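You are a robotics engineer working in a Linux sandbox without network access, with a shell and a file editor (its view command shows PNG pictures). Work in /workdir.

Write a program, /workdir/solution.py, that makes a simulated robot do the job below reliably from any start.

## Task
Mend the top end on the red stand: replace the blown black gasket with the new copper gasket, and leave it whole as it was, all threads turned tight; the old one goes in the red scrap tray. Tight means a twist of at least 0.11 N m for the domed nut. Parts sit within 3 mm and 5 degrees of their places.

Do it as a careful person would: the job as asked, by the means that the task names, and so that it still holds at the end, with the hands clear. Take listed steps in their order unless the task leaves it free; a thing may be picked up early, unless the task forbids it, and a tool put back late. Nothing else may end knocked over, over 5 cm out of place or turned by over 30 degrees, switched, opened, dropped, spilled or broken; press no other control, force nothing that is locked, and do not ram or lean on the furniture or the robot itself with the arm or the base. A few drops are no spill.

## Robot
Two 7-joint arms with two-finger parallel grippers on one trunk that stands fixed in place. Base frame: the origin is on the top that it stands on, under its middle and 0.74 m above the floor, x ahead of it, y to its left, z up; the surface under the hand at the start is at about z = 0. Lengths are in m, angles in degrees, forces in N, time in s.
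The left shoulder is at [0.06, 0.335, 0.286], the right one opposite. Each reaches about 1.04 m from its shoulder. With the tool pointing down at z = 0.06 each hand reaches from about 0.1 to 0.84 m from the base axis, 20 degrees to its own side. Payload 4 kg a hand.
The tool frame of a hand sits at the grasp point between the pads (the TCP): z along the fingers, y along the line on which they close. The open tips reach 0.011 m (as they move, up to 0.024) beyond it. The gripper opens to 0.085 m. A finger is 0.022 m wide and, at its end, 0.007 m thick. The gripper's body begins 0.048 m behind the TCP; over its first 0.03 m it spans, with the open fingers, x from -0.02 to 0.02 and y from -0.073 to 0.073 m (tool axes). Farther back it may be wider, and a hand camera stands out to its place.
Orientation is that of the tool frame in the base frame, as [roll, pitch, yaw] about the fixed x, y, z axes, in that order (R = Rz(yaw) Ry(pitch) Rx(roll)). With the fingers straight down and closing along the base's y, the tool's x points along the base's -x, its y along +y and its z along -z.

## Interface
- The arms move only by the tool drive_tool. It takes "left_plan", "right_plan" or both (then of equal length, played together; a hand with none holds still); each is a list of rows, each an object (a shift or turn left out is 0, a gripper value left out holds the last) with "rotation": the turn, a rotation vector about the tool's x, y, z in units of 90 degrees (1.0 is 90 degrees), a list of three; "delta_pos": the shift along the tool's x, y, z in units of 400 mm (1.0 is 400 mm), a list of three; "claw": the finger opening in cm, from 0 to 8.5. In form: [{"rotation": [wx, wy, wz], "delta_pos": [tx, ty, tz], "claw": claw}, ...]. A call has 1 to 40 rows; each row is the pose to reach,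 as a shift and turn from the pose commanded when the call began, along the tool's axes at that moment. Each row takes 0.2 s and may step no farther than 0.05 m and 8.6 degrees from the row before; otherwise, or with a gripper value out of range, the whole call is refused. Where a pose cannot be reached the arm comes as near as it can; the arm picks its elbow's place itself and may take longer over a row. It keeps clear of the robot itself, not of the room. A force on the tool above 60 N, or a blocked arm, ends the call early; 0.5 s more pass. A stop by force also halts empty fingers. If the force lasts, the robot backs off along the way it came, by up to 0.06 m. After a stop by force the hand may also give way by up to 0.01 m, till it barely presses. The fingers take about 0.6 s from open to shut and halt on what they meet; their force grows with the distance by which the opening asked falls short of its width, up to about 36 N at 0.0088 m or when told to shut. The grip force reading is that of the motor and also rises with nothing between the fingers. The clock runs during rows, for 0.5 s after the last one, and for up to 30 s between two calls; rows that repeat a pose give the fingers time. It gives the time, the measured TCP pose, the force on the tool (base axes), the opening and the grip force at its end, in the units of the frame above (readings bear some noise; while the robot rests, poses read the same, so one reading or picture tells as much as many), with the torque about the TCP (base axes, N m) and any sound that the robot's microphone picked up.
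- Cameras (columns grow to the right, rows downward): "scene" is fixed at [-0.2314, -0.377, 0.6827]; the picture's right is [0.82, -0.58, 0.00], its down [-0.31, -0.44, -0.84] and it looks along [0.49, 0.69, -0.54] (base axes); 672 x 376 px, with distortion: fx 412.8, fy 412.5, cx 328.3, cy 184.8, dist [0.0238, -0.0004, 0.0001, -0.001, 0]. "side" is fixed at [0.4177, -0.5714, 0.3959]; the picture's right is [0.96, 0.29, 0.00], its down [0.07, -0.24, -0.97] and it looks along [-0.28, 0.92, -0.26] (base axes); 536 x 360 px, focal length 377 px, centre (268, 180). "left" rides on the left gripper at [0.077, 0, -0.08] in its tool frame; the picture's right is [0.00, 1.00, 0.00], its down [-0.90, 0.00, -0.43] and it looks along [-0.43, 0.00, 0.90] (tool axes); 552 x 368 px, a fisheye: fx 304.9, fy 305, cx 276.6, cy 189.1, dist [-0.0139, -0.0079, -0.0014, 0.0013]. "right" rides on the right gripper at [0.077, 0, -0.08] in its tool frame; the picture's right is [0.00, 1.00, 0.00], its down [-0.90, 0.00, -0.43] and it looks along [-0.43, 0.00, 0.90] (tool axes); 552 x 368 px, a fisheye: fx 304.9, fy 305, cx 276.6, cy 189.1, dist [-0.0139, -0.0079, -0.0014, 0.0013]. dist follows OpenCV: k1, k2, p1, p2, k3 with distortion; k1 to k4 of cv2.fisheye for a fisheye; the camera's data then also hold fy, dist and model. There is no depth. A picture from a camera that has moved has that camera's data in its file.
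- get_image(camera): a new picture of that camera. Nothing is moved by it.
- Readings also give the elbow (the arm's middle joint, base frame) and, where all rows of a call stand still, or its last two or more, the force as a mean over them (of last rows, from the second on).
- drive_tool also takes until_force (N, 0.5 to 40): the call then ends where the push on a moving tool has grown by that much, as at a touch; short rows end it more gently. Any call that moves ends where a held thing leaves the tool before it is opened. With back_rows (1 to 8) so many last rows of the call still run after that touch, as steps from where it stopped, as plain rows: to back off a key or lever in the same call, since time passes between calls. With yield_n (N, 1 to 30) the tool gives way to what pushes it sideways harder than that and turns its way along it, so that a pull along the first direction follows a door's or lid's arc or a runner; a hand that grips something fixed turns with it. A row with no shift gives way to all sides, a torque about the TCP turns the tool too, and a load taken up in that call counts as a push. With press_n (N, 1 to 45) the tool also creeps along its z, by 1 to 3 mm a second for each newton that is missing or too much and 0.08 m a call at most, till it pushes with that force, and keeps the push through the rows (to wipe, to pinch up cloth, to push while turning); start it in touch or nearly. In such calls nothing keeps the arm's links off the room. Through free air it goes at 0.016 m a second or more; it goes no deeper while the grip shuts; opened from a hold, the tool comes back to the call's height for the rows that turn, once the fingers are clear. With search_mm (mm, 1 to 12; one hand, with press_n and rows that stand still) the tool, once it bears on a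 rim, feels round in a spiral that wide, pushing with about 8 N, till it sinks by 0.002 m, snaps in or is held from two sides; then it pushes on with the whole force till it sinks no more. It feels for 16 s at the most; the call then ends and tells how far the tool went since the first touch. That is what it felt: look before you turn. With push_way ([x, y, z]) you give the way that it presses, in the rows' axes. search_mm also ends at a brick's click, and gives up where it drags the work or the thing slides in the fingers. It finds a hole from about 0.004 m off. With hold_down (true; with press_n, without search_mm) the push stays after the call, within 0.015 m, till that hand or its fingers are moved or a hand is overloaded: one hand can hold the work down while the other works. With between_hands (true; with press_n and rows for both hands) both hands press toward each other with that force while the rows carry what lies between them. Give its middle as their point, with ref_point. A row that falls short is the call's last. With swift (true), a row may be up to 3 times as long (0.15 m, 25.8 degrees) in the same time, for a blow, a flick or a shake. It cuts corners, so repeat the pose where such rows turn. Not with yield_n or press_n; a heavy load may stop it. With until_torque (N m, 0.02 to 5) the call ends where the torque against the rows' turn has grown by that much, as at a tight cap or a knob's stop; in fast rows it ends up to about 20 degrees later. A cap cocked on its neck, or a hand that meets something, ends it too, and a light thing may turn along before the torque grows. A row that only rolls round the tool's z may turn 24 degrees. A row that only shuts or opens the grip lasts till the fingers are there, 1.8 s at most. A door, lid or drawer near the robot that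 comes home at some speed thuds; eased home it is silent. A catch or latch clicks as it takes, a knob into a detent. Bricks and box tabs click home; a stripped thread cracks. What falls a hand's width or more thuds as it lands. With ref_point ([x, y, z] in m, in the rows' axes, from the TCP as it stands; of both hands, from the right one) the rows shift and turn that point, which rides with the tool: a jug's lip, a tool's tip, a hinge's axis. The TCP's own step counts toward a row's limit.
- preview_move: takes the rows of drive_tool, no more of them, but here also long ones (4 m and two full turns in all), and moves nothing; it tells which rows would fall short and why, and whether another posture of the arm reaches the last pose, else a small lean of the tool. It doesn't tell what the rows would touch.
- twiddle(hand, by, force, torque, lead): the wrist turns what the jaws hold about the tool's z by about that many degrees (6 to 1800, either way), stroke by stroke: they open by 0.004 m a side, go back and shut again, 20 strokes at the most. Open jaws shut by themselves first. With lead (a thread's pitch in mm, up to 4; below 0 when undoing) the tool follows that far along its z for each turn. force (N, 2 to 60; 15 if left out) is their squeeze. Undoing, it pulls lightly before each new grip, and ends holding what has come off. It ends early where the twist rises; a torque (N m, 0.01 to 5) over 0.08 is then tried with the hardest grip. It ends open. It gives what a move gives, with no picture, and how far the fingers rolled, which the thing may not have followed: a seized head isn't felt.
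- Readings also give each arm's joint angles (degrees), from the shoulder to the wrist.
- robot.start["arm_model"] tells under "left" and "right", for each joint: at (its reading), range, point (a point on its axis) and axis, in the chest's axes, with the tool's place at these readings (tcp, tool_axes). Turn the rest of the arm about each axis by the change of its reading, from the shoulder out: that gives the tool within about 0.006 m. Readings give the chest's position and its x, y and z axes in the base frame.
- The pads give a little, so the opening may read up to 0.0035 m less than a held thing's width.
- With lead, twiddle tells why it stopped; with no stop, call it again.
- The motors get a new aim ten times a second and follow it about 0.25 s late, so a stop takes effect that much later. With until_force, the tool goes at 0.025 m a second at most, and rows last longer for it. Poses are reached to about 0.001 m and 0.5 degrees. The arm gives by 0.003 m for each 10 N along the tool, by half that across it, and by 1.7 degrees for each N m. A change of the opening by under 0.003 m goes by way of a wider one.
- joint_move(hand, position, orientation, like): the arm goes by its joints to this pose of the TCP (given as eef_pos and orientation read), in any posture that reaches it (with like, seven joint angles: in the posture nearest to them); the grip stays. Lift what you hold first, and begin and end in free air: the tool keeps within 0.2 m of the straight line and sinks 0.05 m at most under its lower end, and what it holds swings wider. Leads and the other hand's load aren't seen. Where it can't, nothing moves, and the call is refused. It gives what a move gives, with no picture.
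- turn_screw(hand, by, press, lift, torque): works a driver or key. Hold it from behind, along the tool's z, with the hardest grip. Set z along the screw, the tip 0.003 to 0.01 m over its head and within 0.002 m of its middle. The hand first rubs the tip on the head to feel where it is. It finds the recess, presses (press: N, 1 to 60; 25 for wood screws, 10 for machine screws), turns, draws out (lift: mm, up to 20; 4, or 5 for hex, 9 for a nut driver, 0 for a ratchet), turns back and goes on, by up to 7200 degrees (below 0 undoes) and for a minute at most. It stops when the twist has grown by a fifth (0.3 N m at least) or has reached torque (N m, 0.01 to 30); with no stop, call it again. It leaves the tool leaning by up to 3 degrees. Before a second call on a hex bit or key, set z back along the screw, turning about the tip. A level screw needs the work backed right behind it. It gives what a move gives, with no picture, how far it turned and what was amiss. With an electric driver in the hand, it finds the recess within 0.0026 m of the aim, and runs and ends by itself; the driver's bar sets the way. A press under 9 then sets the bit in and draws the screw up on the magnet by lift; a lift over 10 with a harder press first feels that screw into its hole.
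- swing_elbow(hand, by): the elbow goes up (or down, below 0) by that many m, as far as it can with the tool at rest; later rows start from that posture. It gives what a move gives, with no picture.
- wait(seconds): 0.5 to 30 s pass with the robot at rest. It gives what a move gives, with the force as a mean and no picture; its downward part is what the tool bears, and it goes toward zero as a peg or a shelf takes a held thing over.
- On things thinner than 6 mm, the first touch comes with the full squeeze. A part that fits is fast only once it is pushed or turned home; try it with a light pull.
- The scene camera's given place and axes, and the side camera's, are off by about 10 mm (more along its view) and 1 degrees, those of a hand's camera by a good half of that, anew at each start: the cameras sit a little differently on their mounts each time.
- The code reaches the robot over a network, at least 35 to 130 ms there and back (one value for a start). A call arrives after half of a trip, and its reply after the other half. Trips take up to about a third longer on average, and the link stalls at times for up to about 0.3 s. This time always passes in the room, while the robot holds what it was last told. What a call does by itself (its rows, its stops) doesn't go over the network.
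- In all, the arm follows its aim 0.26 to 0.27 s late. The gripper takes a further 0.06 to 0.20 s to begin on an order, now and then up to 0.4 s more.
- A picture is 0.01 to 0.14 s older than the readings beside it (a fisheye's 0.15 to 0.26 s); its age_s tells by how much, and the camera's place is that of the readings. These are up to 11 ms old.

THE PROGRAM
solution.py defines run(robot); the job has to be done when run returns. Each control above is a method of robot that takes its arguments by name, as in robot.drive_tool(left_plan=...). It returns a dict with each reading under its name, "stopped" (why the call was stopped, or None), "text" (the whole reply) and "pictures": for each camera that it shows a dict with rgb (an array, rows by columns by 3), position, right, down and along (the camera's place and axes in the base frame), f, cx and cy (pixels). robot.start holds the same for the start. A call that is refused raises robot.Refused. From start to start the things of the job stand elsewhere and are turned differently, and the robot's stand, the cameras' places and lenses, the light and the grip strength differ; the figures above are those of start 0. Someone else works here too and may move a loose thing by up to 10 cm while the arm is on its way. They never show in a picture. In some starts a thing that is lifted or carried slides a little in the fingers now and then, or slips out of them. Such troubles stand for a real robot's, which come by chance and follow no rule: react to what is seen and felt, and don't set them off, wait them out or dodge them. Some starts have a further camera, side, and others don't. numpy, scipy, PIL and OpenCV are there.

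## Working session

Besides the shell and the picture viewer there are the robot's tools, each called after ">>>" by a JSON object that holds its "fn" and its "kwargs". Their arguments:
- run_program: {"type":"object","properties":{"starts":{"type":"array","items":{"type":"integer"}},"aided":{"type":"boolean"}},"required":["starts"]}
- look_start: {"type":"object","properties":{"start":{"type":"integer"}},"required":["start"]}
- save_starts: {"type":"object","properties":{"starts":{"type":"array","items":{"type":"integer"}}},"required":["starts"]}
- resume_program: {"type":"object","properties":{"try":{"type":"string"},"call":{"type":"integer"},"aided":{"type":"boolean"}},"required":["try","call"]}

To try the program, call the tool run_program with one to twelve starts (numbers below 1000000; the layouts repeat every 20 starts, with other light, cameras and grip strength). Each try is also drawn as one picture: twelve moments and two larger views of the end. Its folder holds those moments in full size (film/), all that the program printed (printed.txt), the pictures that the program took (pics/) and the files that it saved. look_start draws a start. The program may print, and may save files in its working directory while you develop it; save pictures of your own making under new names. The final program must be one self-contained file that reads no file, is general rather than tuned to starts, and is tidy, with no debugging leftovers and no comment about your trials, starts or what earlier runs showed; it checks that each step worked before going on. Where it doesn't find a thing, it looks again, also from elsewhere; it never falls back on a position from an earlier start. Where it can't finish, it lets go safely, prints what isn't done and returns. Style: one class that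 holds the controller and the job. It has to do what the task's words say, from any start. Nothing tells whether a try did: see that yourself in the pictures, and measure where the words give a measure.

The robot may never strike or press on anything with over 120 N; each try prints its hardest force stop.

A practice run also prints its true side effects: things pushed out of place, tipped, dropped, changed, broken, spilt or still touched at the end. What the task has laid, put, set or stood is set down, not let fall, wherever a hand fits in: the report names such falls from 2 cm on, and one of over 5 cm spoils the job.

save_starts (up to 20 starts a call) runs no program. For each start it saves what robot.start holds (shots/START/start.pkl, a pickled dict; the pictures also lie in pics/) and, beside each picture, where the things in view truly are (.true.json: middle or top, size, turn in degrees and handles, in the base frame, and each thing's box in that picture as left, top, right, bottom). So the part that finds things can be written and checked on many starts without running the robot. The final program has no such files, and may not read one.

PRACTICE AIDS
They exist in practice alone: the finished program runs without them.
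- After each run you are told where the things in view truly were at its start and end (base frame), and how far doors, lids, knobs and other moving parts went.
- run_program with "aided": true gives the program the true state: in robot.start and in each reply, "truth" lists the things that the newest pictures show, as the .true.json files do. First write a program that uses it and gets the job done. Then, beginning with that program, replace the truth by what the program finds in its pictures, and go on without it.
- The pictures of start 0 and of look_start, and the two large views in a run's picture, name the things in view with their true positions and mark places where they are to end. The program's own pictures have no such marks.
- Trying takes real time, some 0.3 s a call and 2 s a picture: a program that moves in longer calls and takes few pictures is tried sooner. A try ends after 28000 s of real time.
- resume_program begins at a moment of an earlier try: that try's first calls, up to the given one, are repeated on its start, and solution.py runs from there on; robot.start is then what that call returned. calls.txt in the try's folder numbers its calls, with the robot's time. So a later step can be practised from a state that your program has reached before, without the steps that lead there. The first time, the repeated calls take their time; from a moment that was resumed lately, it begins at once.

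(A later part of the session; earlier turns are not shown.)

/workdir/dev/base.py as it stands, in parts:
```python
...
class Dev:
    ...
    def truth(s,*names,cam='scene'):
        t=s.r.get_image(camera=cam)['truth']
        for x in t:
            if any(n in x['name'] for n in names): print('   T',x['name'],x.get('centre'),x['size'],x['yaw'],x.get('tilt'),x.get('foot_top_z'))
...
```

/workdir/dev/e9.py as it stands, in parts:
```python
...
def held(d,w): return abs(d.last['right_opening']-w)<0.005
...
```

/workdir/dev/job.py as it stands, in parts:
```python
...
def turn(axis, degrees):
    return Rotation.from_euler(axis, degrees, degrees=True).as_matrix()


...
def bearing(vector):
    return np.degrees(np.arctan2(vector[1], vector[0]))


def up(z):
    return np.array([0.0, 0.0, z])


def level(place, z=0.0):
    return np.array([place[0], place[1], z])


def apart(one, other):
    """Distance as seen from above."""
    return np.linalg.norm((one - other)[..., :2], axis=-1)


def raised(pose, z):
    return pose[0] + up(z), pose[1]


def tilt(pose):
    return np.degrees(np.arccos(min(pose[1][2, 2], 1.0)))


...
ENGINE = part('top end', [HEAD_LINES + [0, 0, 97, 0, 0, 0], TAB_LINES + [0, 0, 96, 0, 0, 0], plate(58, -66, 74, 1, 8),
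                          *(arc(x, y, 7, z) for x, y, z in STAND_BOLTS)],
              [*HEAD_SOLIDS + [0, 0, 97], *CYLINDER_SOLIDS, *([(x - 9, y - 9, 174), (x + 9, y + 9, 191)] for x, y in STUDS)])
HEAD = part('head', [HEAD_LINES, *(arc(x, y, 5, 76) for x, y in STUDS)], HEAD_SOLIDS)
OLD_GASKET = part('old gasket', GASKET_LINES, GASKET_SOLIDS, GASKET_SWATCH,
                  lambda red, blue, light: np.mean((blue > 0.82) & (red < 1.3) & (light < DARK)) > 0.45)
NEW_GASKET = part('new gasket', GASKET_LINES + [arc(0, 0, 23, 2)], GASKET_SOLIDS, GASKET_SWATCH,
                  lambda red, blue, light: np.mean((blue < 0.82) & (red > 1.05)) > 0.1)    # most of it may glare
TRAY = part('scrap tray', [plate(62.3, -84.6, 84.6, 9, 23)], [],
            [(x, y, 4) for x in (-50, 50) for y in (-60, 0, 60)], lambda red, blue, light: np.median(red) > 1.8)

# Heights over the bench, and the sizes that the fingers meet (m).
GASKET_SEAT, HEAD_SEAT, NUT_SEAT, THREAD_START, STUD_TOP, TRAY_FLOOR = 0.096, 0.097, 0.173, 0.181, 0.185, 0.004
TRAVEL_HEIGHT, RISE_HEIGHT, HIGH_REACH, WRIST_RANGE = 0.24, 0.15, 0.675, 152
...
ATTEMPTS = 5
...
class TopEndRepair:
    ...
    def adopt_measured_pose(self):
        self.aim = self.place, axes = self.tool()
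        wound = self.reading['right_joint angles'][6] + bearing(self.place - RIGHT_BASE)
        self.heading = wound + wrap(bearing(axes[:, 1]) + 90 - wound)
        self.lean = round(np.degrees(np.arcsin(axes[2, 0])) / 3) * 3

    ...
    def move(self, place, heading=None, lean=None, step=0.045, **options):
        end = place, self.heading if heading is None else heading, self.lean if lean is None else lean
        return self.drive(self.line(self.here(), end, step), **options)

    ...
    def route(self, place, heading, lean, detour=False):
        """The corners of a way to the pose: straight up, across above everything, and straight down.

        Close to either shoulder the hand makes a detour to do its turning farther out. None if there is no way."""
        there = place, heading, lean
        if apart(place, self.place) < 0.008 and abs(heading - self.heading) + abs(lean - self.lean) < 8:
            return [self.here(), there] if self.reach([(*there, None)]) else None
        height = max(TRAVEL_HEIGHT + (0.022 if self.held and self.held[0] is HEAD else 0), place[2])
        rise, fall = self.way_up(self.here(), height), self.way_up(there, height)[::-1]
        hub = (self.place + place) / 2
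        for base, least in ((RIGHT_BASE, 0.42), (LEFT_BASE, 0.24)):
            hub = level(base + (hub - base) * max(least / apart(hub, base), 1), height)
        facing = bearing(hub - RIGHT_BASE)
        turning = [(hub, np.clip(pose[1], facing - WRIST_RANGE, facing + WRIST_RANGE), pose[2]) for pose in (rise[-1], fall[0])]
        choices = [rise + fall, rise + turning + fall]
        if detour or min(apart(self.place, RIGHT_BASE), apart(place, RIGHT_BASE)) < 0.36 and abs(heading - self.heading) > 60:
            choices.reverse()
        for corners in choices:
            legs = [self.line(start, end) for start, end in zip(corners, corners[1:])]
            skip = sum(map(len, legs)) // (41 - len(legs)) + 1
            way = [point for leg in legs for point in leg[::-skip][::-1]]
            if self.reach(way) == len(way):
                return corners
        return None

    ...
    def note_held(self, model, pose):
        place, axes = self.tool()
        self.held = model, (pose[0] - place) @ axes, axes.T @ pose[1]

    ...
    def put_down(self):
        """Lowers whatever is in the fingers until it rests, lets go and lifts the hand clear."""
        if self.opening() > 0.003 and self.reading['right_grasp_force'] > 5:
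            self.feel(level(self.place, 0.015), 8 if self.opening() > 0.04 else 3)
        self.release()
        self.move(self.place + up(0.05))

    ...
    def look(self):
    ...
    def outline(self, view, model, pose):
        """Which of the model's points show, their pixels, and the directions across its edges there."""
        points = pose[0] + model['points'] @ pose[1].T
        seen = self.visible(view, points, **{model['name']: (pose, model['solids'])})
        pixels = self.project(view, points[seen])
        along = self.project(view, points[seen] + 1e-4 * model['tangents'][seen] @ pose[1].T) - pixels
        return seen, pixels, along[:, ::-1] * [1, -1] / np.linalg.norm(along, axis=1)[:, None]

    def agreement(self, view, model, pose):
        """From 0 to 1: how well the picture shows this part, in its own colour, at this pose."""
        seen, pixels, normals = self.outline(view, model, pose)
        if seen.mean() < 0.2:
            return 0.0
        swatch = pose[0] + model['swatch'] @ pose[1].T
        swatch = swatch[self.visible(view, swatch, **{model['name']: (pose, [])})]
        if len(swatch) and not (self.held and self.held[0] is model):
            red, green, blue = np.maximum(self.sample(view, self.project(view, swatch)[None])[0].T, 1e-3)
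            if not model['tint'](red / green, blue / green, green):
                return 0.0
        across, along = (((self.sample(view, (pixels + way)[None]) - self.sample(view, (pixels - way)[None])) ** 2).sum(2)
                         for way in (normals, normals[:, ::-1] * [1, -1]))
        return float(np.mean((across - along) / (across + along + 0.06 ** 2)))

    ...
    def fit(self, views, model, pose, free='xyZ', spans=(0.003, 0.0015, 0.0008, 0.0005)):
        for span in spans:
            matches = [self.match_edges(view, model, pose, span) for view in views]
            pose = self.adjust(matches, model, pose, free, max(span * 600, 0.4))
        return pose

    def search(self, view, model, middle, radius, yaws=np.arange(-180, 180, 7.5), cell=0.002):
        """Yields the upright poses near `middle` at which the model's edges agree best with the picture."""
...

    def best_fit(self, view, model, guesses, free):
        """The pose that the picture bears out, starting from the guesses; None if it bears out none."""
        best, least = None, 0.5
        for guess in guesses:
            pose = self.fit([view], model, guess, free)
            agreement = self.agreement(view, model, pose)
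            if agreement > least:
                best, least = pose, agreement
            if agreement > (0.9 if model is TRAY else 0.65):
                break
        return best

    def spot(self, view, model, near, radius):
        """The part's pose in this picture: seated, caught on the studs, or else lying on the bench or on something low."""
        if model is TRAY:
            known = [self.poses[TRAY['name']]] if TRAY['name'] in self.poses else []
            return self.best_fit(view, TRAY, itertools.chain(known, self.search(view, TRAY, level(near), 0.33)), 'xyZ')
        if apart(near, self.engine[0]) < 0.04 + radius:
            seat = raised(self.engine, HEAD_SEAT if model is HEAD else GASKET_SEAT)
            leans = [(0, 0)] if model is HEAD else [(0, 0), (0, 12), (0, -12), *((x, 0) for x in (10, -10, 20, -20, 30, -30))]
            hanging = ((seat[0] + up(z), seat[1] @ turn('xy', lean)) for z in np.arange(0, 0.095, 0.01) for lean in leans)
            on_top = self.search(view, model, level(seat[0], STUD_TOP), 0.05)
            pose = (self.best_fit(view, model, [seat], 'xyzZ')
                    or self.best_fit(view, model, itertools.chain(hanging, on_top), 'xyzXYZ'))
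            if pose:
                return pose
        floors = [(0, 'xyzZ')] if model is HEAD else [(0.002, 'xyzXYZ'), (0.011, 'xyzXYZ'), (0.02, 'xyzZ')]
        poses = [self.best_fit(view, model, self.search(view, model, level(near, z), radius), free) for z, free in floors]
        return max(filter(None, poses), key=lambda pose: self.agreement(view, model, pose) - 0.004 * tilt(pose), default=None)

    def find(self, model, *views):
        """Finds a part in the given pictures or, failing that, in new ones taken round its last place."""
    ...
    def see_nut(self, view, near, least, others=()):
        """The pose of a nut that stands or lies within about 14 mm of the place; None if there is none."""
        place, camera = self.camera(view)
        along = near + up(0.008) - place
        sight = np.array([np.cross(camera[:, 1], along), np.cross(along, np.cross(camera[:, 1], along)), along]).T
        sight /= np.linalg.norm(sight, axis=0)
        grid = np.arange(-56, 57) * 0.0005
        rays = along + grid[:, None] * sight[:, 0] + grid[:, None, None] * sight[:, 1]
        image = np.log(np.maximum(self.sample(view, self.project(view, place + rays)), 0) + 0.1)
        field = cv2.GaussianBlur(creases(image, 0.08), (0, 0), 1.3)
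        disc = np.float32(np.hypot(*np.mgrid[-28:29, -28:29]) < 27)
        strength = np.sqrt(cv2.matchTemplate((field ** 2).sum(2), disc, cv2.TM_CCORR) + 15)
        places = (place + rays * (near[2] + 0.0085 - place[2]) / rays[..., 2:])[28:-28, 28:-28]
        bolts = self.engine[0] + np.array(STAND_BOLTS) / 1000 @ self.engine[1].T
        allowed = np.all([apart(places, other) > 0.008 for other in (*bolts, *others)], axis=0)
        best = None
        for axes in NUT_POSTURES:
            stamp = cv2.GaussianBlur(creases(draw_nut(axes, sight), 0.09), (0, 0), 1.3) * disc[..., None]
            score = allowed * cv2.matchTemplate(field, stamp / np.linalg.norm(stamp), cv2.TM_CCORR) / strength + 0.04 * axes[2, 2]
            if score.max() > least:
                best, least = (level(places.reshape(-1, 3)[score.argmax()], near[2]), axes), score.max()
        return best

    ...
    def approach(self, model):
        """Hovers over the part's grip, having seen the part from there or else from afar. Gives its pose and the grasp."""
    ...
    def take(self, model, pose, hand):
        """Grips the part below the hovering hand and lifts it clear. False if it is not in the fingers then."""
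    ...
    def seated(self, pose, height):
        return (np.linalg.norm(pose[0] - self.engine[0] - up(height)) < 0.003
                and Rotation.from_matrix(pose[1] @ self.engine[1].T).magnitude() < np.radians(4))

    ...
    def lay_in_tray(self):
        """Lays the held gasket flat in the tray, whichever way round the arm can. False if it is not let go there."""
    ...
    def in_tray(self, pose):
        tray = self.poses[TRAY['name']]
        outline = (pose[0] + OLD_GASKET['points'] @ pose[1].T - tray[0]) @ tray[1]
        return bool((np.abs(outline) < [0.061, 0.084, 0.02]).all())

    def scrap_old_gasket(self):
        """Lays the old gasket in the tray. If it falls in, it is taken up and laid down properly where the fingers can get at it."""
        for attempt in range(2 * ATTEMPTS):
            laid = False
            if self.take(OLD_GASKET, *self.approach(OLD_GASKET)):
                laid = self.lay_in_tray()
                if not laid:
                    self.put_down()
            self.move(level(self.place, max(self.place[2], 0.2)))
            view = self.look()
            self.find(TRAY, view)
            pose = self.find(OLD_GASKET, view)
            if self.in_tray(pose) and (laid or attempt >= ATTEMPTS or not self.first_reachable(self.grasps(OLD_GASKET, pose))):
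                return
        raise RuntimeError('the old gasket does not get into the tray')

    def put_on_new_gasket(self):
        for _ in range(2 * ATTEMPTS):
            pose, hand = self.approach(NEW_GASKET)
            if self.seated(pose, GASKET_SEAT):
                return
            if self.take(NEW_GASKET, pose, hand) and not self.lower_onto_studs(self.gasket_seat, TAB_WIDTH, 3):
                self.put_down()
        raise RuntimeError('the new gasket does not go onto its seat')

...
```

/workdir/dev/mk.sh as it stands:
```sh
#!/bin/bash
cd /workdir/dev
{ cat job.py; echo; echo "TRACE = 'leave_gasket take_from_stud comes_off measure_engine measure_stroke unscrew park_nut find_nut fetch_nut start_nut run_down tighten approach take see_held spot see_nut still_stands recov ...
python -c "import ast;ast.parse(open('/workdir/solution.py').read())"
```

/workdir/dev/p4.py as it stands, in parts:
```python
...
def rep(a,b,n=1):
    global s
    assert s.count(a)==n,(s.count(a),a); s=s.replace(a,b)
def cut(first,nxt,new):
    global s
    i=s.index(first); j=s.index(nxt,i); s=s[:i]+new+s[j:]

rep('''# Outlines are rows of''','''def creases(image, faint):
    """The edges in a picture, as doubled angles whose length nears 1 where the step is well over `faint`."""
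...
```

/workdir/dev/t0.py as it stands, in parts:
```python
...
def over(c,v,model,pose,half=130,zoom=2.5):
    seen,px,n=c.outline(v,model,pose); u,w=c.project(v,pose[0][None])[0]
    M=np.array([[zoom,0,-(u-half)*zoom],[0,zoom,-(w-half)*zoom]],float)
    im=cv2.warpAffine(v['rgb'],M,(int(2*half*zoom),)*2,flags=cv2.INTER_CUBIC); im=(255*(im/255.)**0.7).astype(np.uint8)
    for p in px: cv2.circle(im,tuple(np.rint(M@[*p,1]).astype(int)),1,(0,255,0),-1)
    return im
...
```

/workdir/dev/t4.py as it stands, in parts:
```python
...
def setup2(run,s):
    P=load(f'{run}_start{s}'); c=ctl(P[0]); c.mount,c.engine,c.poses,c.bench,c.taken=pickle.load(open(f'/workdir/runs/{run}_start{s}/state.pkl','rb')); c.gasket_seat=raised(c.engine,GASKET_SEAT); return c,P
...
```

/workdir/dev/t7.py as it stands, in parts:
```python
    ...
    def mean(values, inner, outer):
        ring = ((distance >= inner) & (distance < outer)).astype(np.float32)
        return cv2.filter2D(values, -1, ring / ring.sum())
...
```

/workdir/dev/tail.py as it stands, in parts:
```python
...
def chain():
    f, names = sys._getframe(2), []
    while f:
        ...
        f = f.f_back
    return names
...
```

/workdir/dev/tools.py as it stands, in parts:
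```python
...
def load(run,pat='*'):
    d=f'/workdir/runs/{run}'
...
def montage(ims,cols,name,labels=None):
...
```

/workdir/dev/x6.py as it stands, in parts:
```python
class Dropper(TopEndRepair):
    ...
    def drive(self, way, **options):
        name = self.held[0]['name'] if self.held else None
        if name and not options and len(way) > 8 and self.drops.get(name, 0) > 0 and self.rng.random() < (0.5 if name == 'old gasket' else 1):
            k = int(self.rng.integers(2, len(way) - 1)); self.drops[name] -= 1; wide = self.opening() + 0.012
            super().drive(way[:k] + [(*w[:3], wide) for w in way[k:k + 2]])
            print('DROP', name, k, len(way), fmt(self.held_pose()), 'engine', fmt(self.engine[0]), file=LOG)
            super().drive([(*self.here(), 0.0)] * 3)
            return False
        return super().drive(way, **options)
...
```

```bash
cd /workdir/dev; cat > p13.py <<'EOF'
exec(open('p4.py').read().split("rep('''# Outlines")[0])
rep("        if seen.mean() < 0.2:\n", "        if seen.mean() < (0.2 if model is TRAY else 0.4):\n")
rep("    def best_fit(self, view, model, guesses, free):", "    def best_fit(self, view, model, guesses, free, least=0.5):")
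rep("        best, least = None, 0.5\n", "        best = None\n")
cut("            seat = raised(self.engine, HEAD_SEAT if", "        floors = [(0, 'xyzZ')]", '''            height = HEAD_SEAT if model is HEAD else GASKET_SEAT
            seat = raised(self.engine, height)
            pose = self.best_fit(view, model, [seat], 'xyzZ', SEATED_AGREEMENT[model['name']])
            if pose:
                return pose
            leans = [(0, 0)] if model is HEAD else [(0, 0), (0, 12), (0, -12), *((x, 0) for x in (10, -10, 20, -20, 30, -30))]
            hanging = ((seat[0] + up(z), seat[1] @ turn('xy', lean)) for z in np.arange(0, 0.095, 0.01) for lean in leans)
            on_top = self.search(view, model, level(seat[0], STUD_TOP), 0.05)
            pose = self.best_fit(view, model, itertools.chain(hanging, on_top), 'xyzXYZ')
            if pose and not self.seated(pose, height):
                return pose
''')
rep('''
# Heights over the bench''', '''# The bare seat has much of a gasket's outline, and only the old gasket differs from it in brightness for sure.
SEATED_AGREEMENT = {HEAD['name']: 0.55, OLD_GASKET['name']: 0.42, NEW_GASKET['name']: 0.72}

# Heights over the bench''')
rep("height = max(TRAVEL_HEIGHT + (0.022 if self.held and self.held[0] is HEAD else 0), place[2])", "height = TRAVEL_HEIGHT + (0.022 if self.held and self.held[0] is HEAD else 0)")
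rep('''        hub = (self.place + place) / 2
''', '''        hub = (rise[-1][0] + fall[0][0]) / 2
''')
rep("max(least / apart(hub, base), 1), height)", "max(least / apart(hub, base), 1), hub[2])")
cut("    def scrap_old_gasket", "    def put_on_new_gasket", '''    def scrap_old_gasket(self):
        for _ in range(2 * ATTEMPTS):
            pose, hand = self.approach(OLD_GASKET)
            if not self.take(OLD_GASKET, pose, hand):
                continue
            if not self.lay_in_tray():
                self.put_down()
            self.move(level(self.place, max(self.place[2], 0.2)))
            view = self.look()
            self.find(TRAY, view)
            if self.in_tray(self.find(OLD_GASKET, view)):
                return
        raise RuntimeError('the old gasket does not get into the tray')

''')
open('job.py','w').write(s)
EOF
python p13.py; sed -i 's/            super().drive(\[(\*self.here(), 0.0)\] \* 3)$/            super().drive([(*self.here(), 0.0)] * 3); self.reading = {**self.reading, "stopped": "left the tool"}/' x6.py; grep -n "stopped" x6.py; cat > t43.py <<'EOF'
from t4 import *
import re,collections
out=collections.defaultdict(list)
for d in sorted(glob.glob('/workdir/runs/02[238]_start*')):
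    run,s=os.path.basename(d).split('_start'); c=None; name=None
    if not os.path.exists(d+'/state.pkl'): continue
    for l in open(d+'/log.txt'):
        if 'PIC' in l: k=int(l.split()[1]); tag=l.split()[-1]
        m=re.match(r'  = approach\((.*?)\)',l)
        if m: name=m.group(1)
        m=re.match(r'  = see_held\(\) -> True (\[.*?\])/(\[.*?\])',l)
        if m:
            p=pickle.load(open(f'{d}/v{k:03d}.pkl','rb'))
            if c is None: c=ctl(p); c.mount,c.engine,c.poses,c.bench,c.taken=pickle.load(open(d+'/state.pkl','rb'))
            pose=np.array(eval(m.group(1)))/1000,Rotation.from_euler('xyz',eval(m.group(2)),degrees=True).as_matrix()
            M={m['name']:m for m in (HEAD,OLD_GASKET,NEW_GASKET)}[name]; c.reading=p; c.note_held(M,pose); v=view(c,p)
            out[name].append((round(float(c.outline(v,M,pose)[0].mean()),2),round(c.agreement(v,M,pose),2),f'{run}.{s}.{k}'))
    if c and run!='028':
        c.held=None
        for k in range(6):
            p=pickle.load(open(f'{d}/v{k:03d}.pkl','rb')); e=c.engine; c.engine=None; v=view(c,p); c.engine=e
            out['engine'].append((round(float(c.outline(v,ENGINE,e)[0].mean()),2),round(c.agreement(v,ENGINE,e),2),f'{run}.{s}.{k}'))
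for k,v in out.items(): print(k,len(v),'vis',sorted(v)[:4],'agree',sorted(v,key=lambda x:x[1])[:5], 'median', np.median([x[1] for x in v]))
EOF
python t43.py
```

```text
10:            super().drive([(*self.here(), 0.0)] * 3); self.reading = {**self.reading, "stopped": "left the tool"}
head 131 vis [(0.4, 0.0, '023.140.36'), (0.4, 0.78, '022.125.36'), (0.41, 0.75, '022.130.41'), (0.41, 0.83, '023.134.33')] agree [(0.4, 0.0, '023.140.36'), (0.55, 0.52, '028.122.39'), (0.55, 0.52, '028.122.42'), (0.52, 0.53, '028.122.36'), (0.64, 0.53, '028.122.43')] median 0.77
old gasket 117 vis [(0.59, 0.82, '022.125.22'), (0.59, 0.9, '022.125.24'), (0.59, 0.9, '022.125.26'), (0.61, 0.79, '023.140.24')] agree [(0.61, 0.79, '023.140.24'), (0.66, 0.79, '028.126.21'), (0.66, 0.79, '028.126.22'), (0.69, 0.8, '022.123.16'), (0.72, 0.8, '022.128.16')] median 0.86
new gasket 112 vis [(0.56, 0.91, '022.125.31'), (0.57, 0.86, '028.133.37'), (0.57, 0.87, '023.140.31'), (0.57, 0.9, '028.137.37')] agree [(0.85, 0.57, '028.121.33'), (0.84, 0.62, '028.121.35'), (0.71, 0.8, '028.133.36'), (0.81, 0.82, '023.138.25'), (0.82, 0.83, '022.120.24')] median 0.92
engine 144 vis [(0.08, 0.0, '022.125.2'), (0.11, 0.0, '023.140.2'), (0.5, 0.83, '022.123.3'), (0.5, 0.83, '022.124.3')] agree [(0.08, 0.0, '022.125.2'), (0.11, 0.0, '023.140.2'), (0.66, 0.7, '022.130.0'), (0.65, 0.71, '023.133.0'), (0.6, 0.72, '022.131.4')] median 0.83
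```

```bash
cd /workdir/dev; python - <<'EOF'
exec(open('p4.py').read().split("rep('''# Outlines")[0])
rep('''        if seen.mean() < (0.2 if model is TRAY else 0.4):
''','''        in_hand = self.held and self.held[0] is model
        if seen.mean() < (0.2 if in_hand or model is TRAY else 0.4):
''')
rep("        if len(swatch) and not (self.held and self.held[0] is model):","        if len(swatch) and not in_hand:")
open('job.py','w').write(s)
EOF
grep -nE "DROP|= (spot|take|approach|see_held|lower_onto|lay_in|put_down)|PIC" ../runs/028_start122/log.txt | sed -n '/DROP head/,$p' | cut -c1-170 | head -50; cat > t44.py <<'EOF'
from t4 import *
c,P=setup2('028',122); ims=[]
for k in (38,41):
    v=view(c,P[k]); T=truth(v,HEAD); pose=c.spot(v,HEAD,T[0],0.03); f=c.fit([v],HEAD,T,'xyzZ'); g=c.fit([v],HEAD,(T[0],T[1]@turn('z',180)),'xyzZ')
    print(k,[(x['name'][:6],x['centre'],x['yaw']) for x in v['truth'] if x['name'][:3] in ('fin','cam','roc')])
    for p in (pose,f,g): print(p[0].round(4),bearing(p[1][:,0]).round(1),round(c.agreement(v,HEAD,p),2))
    ims+=[over(c,v,HEAD,pose,130,2),over(c,v,HEAD,f,130,2)]
montage(ims,2,'a')
EOF
python t44.py
```

```text
300:DROP head 10 26 [-21.5,139.7,203.4]/[0.2,0.5,0.0] engine [184.4,206.1,0.0]
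303:DROP head 7 23 [90.7,93.5,202.7]/[-0.1,0.1,0.0] engine [184.4,206.1,0.0]
307:  = lower_onto_studs([184.4,206.1,97.0]/[0.0,0.0,0.2] 0.065 8) -> False 
311:  = put_down() -> None 
314:   PIC 31 put_on_head.approach
315:  = spot(head [184.1,206.5,198.9] 0.030) -> [195.0,205.6,-10.8]/[0.0,0.0,0.1] 
319:   PIC 32 put_on_head.approach
320:  = spot(head [195.0,205.6,-10.8] 0.030) -> [193.5,228.7,-14.2]/[0.0,0.0,0.6] 
324:   PIC 33 put_on_head.approach
325:  = spot(head [193.5,228.7,-14.2] 0.030) -> [194.0,230.0,-15.8]/[0.0,0.0,0.8] 
326:  = approach(head) -> ([194.0,230.0,-15.8]/[0.0,0.0,0.8] ([194.0,232.0,43.7] 90.810 0)) 
332:  = take(head [194.0,230.0,-15.8]/[0.0,0.0,0.8] ([194.0,232.0,43.7] 90.810 0)) -> False 
336:   PIC 34 put_on_head.approach
337:  = spot(head [194.0,230.0,-15.8] 0.030) -> None 
338:  = spot(head [194.0,230.0,-15.8] 0.330) -> [-20.5,136.6,3.0]/[0.0,0.0,-4.7] 
342:   PIC 35 put_on_head.approach
343:  = spot(head [-20.5,136.6,3.0] 0.030) -> [-22.7,134.9,1.2]/[0.0,0.0,-4.4] 
344:  = approach(head) -> ([-22.7,134.9,1.2]/[0.0,0.0,-4.4] ([-22.5,136.8,60.7] 85.601 0)) 
350:   PIC 36 take.see_held
351:  = see_held() -> True [-24.2,137.0,11.6]/[2.3,-0.1,-5.2] rel [0.5,-0.4,60.3]/[-177.7,0.3,90.7]
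352:  = take(head [-22.7,134.9,1.2]/[0.0,0.0,-4.4] ([-22.5,136.8,60.7] 85.601 0)) -> True 
356:   PIC 37 lower_onto_studs.see_held
357:  = see_held() -> False [184.4,207.1,196.5]/[0.1,-0.4,0.5] rel [0.5,-0.4,60.3]/[-177.7,0.3,90.7]
358:  = lower_onto_studs([184.4,206.1,97.0]/[0.0,0.0,0.2] 0.065 8) -> False 
369:   PIC 38 put_on_head.approach
370:  = spot(head [-29.7,142.8,0.3] 0.030) -> [-29.4,142.2,1.7]/[0.0,0.0,0.1] 
371:  = approach(head) -> ([-29.4,142.2,1.7]/[0.0,0.0,0.1] ([-29.4,144.2,61.2] 90.092 0)) 
376:   PIC 39 take.see_held
377:  = see_held() -> True [-30.7,144.7,11.8]/[1.7,-0.0,0.2] rel [1.4,-0.2,61.8]/[-178.2,0.1,90.1]
378:  = take(head [-29.4,142.2,1.7]/[0.0,0.0,0.1] ([-29.4,144.2,61.2] 90.092 0)) -> True 
382:   PIC 40 lower_onto_studs.see_held
383:  = see_held() -> False [184.4,206.6,196.5]/[0.1,-0.0,-0.1] rel [1.4,-0.2,61.8]/[-178.2,0.1,90.1]
384:  = lower_onto_studs([184.4,206.1,97.0]/[0.0,0.0,0.2] 0.065 8) -> False 
396:   PIC 41 put_on_head.approach
397:  = spot(head [-25.7,142.8,0.2] 0.030) -> [-25.6,142.5,1.3]/[0.0,0.0,1.3] 
398:  = approach(head) -> ([-25.6,142.5,1.3]/[0.0,0.0,1.3] ([-25.7,144.5,60.8] 91.322 0)) 
404:   PIC 42 take.see_held
405:  = see_held() -> True [-25.7,145.3,12.3]/[-0.5,0.0,6.8] rel [0.9,-0.6,60.6]/[179.7,-0.2,84.6]
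406:  = take(head [-25.6,142.5,1.3]/[0.0,0.0,1.3] ([-25.7,144.5,60.8] 91.322 0)) -> True 
409:   PIC 43 lower_onto_studs.see_held
410:  = see_held() -> True [184.9,210.1,194.0]/[4.8,-0.0,0.1] rel [4.7,-1.1,63.7]/[-175.5,-0.2,84.6]
415:   PIC 44 lower_onto_studs.see_held
416:  = see_held() -> True [184.0,206.8,140.1]/[-0.3,0.5,-0.2] rel [4.7,-1.2,62.6]/[-176.1,-0.3,84.9]
419:   PIC 45 lower_onto_studs.see_held
420:  = see_held() -> False [184.1,205.1,137.3]/[-0.2,0.5,0.2] rel [4.7,-1.2,62.6]/[-176.1,-0.3,84.9]
421:  = lower_onto_studs([184.4,206.1,97.0]/[0.0,0.0,0.2] 0.065 8) -> False 
431:   PIC 46 put_on_head.approach
432:  = spot(head [-44.5,147.2,-0.7] 0.030) -> [-43.6,147.0,-0.1]/[0.0,0.0,-2.7] 
433:  = approach(head) -> ([-43.6,147.0,-0.1]/[0.0,0.0,-2.7] ([-43.5,149.0,59.4] 87.317 0)) 
438:   PIC 47 take.see_held
38 [('finned', [-0.031, 0.149, 0.032], -83.0), ('camsha', [-0.03, 0.154, 0.054], -83.0), ('rocker', [-0.029, 0.141, 0.065], -90.0)]
[-0.0294  0.1422  0.0017] 0.1 0.61
[-0.0294  0.1422  0.0017] 0.1 0.61
[-0.0294  0.1422  0.0017] -179.9 0.61
41 [('finned', [-0.027, 0.148, 0.032], -83.0), ('camsha', [-0.027, 0.154, 0.054], -83.0), ('rocker', [-0.025, 0.14, 0.065], -89.0)]
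[-0.0256  0.1425  0.0013] 1.3 0.6
[-0.0256  0.1425  0.0012] 1.3 0.6
[-0.0256  0.1425  0.0012] -178.7 0.62
```

```bash
cd /workdir/dev; python - <<'EOF'
exec(open('p4.py').read().split("rep('''# Outlines")[0])
cut("        floors = [(0, 'xyzZ')] if model is HEAD", "        return max(filter", '''        if model is HEAD:    # it looks much the same from either end, but is never turned round
            yaws = bearing(self.engine[1][:, 0]) + np.arange(-82.5, 90, 7.5)
            return self.best_fit(view, HEAD, self.search(view, HEAD, level(near), radius, yaws), 'xyzZ')
        poses = [self.best_fit(view, model, self.search(view, model, level(near, z), radius), free)
                 for z, free in ((0.002, 'xyzXYZ'), (0.011, 'xyzXYZ'), (0.02, 'xyzZ'))]
''')
open('job.py','w').write(s)
EOF
sed -n '/    def spot/,/    def see_held/p' job.py; timeout 560 python mock2.py 1 900 2>&1 | tail -2 | cut -c1-200; ./mk.sh; cat x6.py >> ../solution.py
```

```text
    def spot(self, view, model, near, radius):
        """The part's pose in this picture: seated, caught on the studs, or else lying on the bench or on something low."""
        if model is TRAY:
            known = [self.poses[TRAY['name']]] if TRAY['name'] in self.poses else []
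            return self.best_fit(view, TRAY, itertools.chain(known, self.search(view, TRAY, level(near), 0.33)), 'xyZ')
        if apart(near, self.engine[0]) < 0.04 + radius:
            height = HEAD_SEAT if model is HEAD else GASKET_SEAT
            seat = raised(self.engine, height)
            pose = self.best_fit(view, model, [seat], 'xyzZ', SEATED_AGREEMENT[model['name']])
            if pose:
                return pose
            leans = [(0, 0)] if model is HEAD else [(0, 0), (0, 12), (0, -12), *((x, 0) for x in (10, -10, 20, -20, 30, -30))]
            hanging = ((seat[0] + up(z), seat[1] @ turn('xy', lean)) for z in np.arange(0, 0.095, 0.01) for lean in leans)
            on_top = self.search(view, model, level(seat[0], STUD_TOP), 0.05)
            pose = self.best_fit(view, model, itertools.chain(hanging, on_top), 'xyzXYZ')
            if pose and not self.seated(pose, height):
                return pose
        if model is HEAD:    # it looks much the same from either end, but is never turned round
            yaws = bearing(self.engine[1][:, 0]) + np.arange(-82.5, 90, 7.5)
            return self.best_fit(view, HEAD, self.search(view, HEAD, level(near), radius, yaws), 'xyzZ')
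        poses = [self.best_fit(view, model, self.search(view, model, level(near, z), radius), free)
                 for z, free in ((0.002, 'xyzXYZ'), (0.011, 'xyzXYZ'), (0.02, 'xyzZ'))]
        return max(filter(None, poses), key=lambda pose: self.agreement(view, model, pose) - 0.004 * tilt(pose), default=None)

    def find(self, model, *views):
        """Finds a part in the given pictures or, failing that, in new ones taken round its last place."""
        near = self.poses.get(model['name'], self.engine)[0]
        for view in itertools.chain(views, self.look_around(near)):
            pose = self.spot(view, model, near, 0.03) or self.spot(view, model, near, 0.33)
            if pose:
                self.poses[model['name']] = pose
                return pose
        raise RuntimeError(f'the {model["name"]} is nowhere to be seen')

    def see_held(self):
    pose = self.best_fit(view, model, [seat], 'xyzZ', SEATED_AGREEMENT[model['name']])
TypeError: M.best_fit() takes 5 positional arguments but 6 were given
```

```bash
cd /workdir/dev; grep -n "def best_fit" mock2.py; sed -i 's/def best_fit(s,\([a-z]*\),\([a-z]*\),\([a-z]*\),\([a-z]*\))/def best_fit(s,\1,\2,\3,\4,least=0.5)/' mock2.py; timeout 560 python mock2.py 1 900 2>&1 | tail -2 | cut -c1-200; cat > t45.py <<'EOF'
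from t4 import *
for run,s in (('023',133),('023',140),('022',125)):
    c,P=setup2(run,s); v=view(c,P[0]); t=time.time(); a=c.spot(v,NEW_GASKET,c.engine[0],0.03); t1=time.time(); b=c.spot(v,NEW_GASKET,c.engine[0],0.33); print(a,b and (b[0].round(4),round(tilt(b),1),round(c.agreement(v,NEW_GASKET,b),2)),round(t1-t,1),round(time.time()-t1,1))
EOF
python t45.py; sed -n 1,30p ../runs/023_start140/log.txt | cut -c1-200
```

```text
77:    def best_fit(s,v,m,g,free):
           ~~~~^^^^^^^^^^^^
TypeError: string indices must be integers, not 'str'
None (array([ 0.4046, -0.0709,  0.024 ]), np.float64(0.0), 0.93) 4.8 5.8
None (array([0.3269, 0.0333, 0.0262]), np.float64(0.0), 0.95) 4.8 5.6
None (array([0.3253, 0.0871, 0.0227]), np.float64(0.0), 0.97) 4.4 5.6
#1 4.0 stow_left_arm<survey n0 [369.3,71.9,386.6] h-180.0 F[-0.2,0.2,-0.4] M[0.01,-0.02,0.03] o85.0 g0.0 {'hand': 'left'}   J[53.0,27.5,1.5,55.6,-0.7,96.8,128.3]
#4 7.0 travel<look_from n12 [250.8,79.5,420.5] h-179.9 F[-0.6,0.5,-0.8] M[0.0,0.02,0.03] o85.0 g0.1    J[63.3,19.6,-2.6,61.7,0.9,98.7,114.5]
   PIC 0 survey.look_from
#6 11.4 stow_left_arm<measure_engine n0 [251.0,79.5,420.5] h-180.0 F[0.3,-0.2,-0.2] M[0.0,0.01,0.02] o85.0 g0.0 {'hand': 'left'}   J[63.3,19.6,-2.6,61.7,0.9,98.6,114.5]
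#9 14.1 travel<look_from n10 [172.3,25.4,300.4] h-179.9 F[0.4,0.3,0.0] M[-0.02,0.0,0.01] o85.0 g0.1    J[66.5,10.1,-6.9,96.7,1.3,73.2,106.4]
   PIC 1 measure_engine.look_from
#13 17.6 travel<look_from n14 [162.2,15.3,299.8] h89.9 F[0.3,-0.1,-0.3] M[-0.04,0.01,0.01] o85.0 g0.0    J[76.2,8.1,3.4,99.1,-0.5,72.8,17.3]
   PIC 2 measure_engine.look_from
#17 21.2 travel<look_from n14 [151.8,25.3,299.5] h0.0 F[0.4,0.4,0.0] M[0.02,-0.01,0.03] o85.0 g0.2    J[86.7,9.0,13.3,98.2,-1.9,73.2,-73.1]
   PIC 3 measure_engine.look_from
#21 24.1 travel<look_from n11 [241.8,25.4,340.5] h0.0 F[-0.2,0.4,-0.6] M[-0.02,0.0,0.01] o85.0 g0.0    J[76.0,12.2,16.7,86.8,-3.3,81.6,-59.1]
   PIC 4 measure_engine.look_from
#25 28.0 travel<look_from n16 [162.7,35.4,300.0] h-90.1 F[0.0,-0.2,0.0] M[0.02,0.0,0.01] o85.0 g0.0    J[94.8,10.8,25.0,96.6,-4.6,73.5,-159.0]
   PIC 5 measure_engine.look_from
  = measure_engine() -> False 
#29 34.2 travel<look_from n21 [330.3,79.9,420.2] h-0.3 F[-0.7,-0.2,-0.1] M[0.01,-0.02,0.04] o85.0 g0.1    J[64.6,26.0,16.0,52.4,-7.0,102.5,-51.9]
   PIC 6 survey.look_from
#31 37.8 stow_left_arm<measure_engine n0 [330.3,80.0,420.1] h0.2 F[-1.1,-0.5,-0.6] M[0.01,-0.01,-0.01] o85.0 g0.1 {'hand': 'left'}   J[64.6,26.1,15.9,52.4,-7.0,102.5,-51.5]
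#34 43.8 travel<look_from n27 [201.9,205.2,299.5] h-180.0 F[-0.5,0.1,0.2] M[0.04,0.0,-0.01] o85.0 g0.0    J[65.0,36.7,-21.3,58.5,12.5,87.0,97.0]
   PIC 7 measure_engine.look_from
#38 47.3 travel<look_from n14 [191.7,196.0,300.4] h90.2 F[-0.3,0.3,0.5] M[0.0,0.01,0.02] o85.0 g0.0    J[74.0,33.2,-3.2,61.9,1.5,85.0,13.3]
   PIC 8 measure_engine.look_from
#42 50.9 travel<look_from n14 [182.3,205.5,299.6] h-0.1 F[-0.2,-0.1,-0.4] M[0.0,0.0,-0.03] o85.0 g0.1    J[85.3,34.2,16.8,61.2,-9.5,85.7,-70.7]
   PIC 9 measure_engine.look_from
#46 54.0 travel<look_from n12 [272.2,205.5,339.8] h0.0 F[-0.9,-0.3,0.8] M[0.0,0.01,-0.01] o85.0 g0.1    J[74.6,38.7,16.4,45.5,-10.4,96.7,-62.8]
   PIC 10 measure_engine.look_from
#50 57.9 travel<look_from n16 [191.5,215.5,300.1] h-89.9 F[0.2,-0.1,-0.7] M[0.03,0.01,0.01] o85.0 g0.1    J[92.7,38.4,36.1,57.7,-21.4,90.0,-152.8]
   PIC 11 measure_engine.look_from
  = spot(scrap tray [186.1,204.9,0.0] 0.030) -> [174.2,16.2,0.0]/[0.0,0.0,-179.8] 
  = spot(new gasket [186.1,204.9,0.0] 0.030) -> None 
```

```bash
cd /workdir/dev; python - <<'EOF'
exec(open('p4.py').read().split("rep('''# Outlines")[0])
rep("        if apart(near, self.engine[0]) < 0.04 + radius:\n","        if model['name'] in self.poses and apart(near, self.engine[0]) < 0.04 + radius:\n")
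open('job.py','w').write(s)
EOF
timeout 560 python mock2.py 1 900 2>&1 | tail -8 | cut -c1-200; sed -n 70,84p mock2.py | cut -c1-260; cat > t46.py <<'EOF'
from t4 import *
for run,s in (('023',140),('022',125),('022',122),('022',128)):
    c,P=setup2(run,s); E=c.engine; c.engine=None; c.mount=np.zeros(6); v=view(c,P[0]); yaws=np.array([-4,0,4]); c.adopt_measured_pose()
    G=[next(c.search(v,ENGINE,place,0.016,bearing(axes[:,0])+side+yaws)) for place,axes in c.search(v,ENGINE,level(c.place),0.26) for side in (0,180)]
    print(E[0].round(3),[(g[0][:2].round(3).tolist(),round(bearing(g[1][:,0])),round(c.agreement(v,ENGINE,c.fit([v],ENGINE,g,'xyzZ')),2)) for g in G])
EOF
python t46.py
```

```text
                             ~~~~~~~~~~~~^^^^^^^^^^^^^^
  File "/workdir/dev/job.py", line 443, in project
    place, axes = self.camera(view, mount)
                  ~~~~~~~~~~~^^^^^^^^^^^^^
  File "/workdir/dev/job.py", line 440, in camera
    return view['position'] + view['axes'] @ mount[:3], view['axes'] @ Rotation.from_rotvec(mount[3:]).as_matrix()
           ~~~~^^^^^^^^^^^^
TypeError: string indices must be integers, not 'str'
    def joint_move(s,**k): json.dumps(k); return s.out()
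    def preview_move(s,right_plan): assert len(right_plan)<=40; json.dumps(right_plan); return {}
    def get_image(s,camera): return {'pictures':{'right':s.pic}}
class M(TopEndRepair):
    def look(s):
        if not s.queue: return 'mock'
        p=s.queue.pop(0); s.world.pic=p; keep=s.reading; s.reading=p; v=super().look(); s.reading=keep; return v
    def best_fit(s,v,m,g,free,least=0.5):
        if v!='mock': return super().best_fit(v,m,g,free)
        return s.world.poses[m['name']]
    def spot(s,v,m,near,r):
        if v!='mock': return super().spot(v,m,near,r)
        p=s.world.poses[m['name']]; return p if apart(p[0],near)<r else None
    def leave_gasket(s): pass
    def route(s,p,h,l,detour=False): return super().route(p,h,l) if abs(h-bearing(p-RIGHT_BASE))<160 else None
[0.186 0.205 0.   ] [([0.163, 0.026], -180, 0.46), ([0.161, 0.026], -4, 0.43), ([0.177, 0.206], 0, 0.81), ([0.177, 0.212], 180, 0.63), ([0.163, 0.018], -180, 0.39), ([0.161, 0.02], -4, 0.42)]
[0.186 0.204 0.   ] [([0.164, 0.02], -180, 0.47), ([0.164, 0.018], 0, 0.46), ([0.178, 0.208], -180, 0.65), ([0.176, 0.202], 0, 0.84), ([0.164, 0.012], -180, 0.36), ([0.164, 0.014], 0, 0.46)]
[0.185 0.206 0.   ] [([0.191, 0.207], 0, 0.84), ([0.191, 0.215], 180, 0.65), ([0.173, 0.027], -180, 0.43), ([0.175, 0.025], 0, 0.42), ([0.173, 0.021], -180, 0.36), ([0.173, 0.021], 0, 0.39)]
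[0.184 0.254 0.   ] [([0.186, 0.256], 0, 0.82), ([0.186, 0.264], 180, 0.69), ([0.168, 0.066], -180, 0.39), ([0.168, 0.072], 0, 0.53), ([0.168, 0.08], -180, 0.49), ([0.168, 0.072], 0, 0.53)]
```

```bash
cd /workdir/dev; timeout 560 python mock2.py 1 17,900 2>&1 | grep -v tight | tail -8 | cut -c1-120; ./mk.sh; cat x6.py >> ../solution.py
```

```text
The top end is mended.
1 850 269 300 [('nut drop', np.float64(0.0)), ('nut drop', np.float64(0.0)), ('nut drop', np.float64(0.0)), ('nut drop',
The top end is mended.
17 852 270 300 [('nut drop', np.float64(0.0)), ('nut drop', np.float64(0.0)), ('nut drop', np.float64(0.0)), ('nut drop'
```

```bash
cd /workdir/dev; ./mk.sh right_nut stand_nut; cp job.py job_v6.py; tail -c 300 ../solution.py
```

```text
OG)
        return out
    setattr(TopEndRepair, name, outer)
for _name in TRACE:
    if hasattr(TopEndRepair, _name): traced(_name)
def run(robot):
    try: TopEndRepair(Spy(robot)).repair()
    except Exception:
        print(traceback.format_exc()[-900:]); print(traceback.format_exc(), file=LOG)
```

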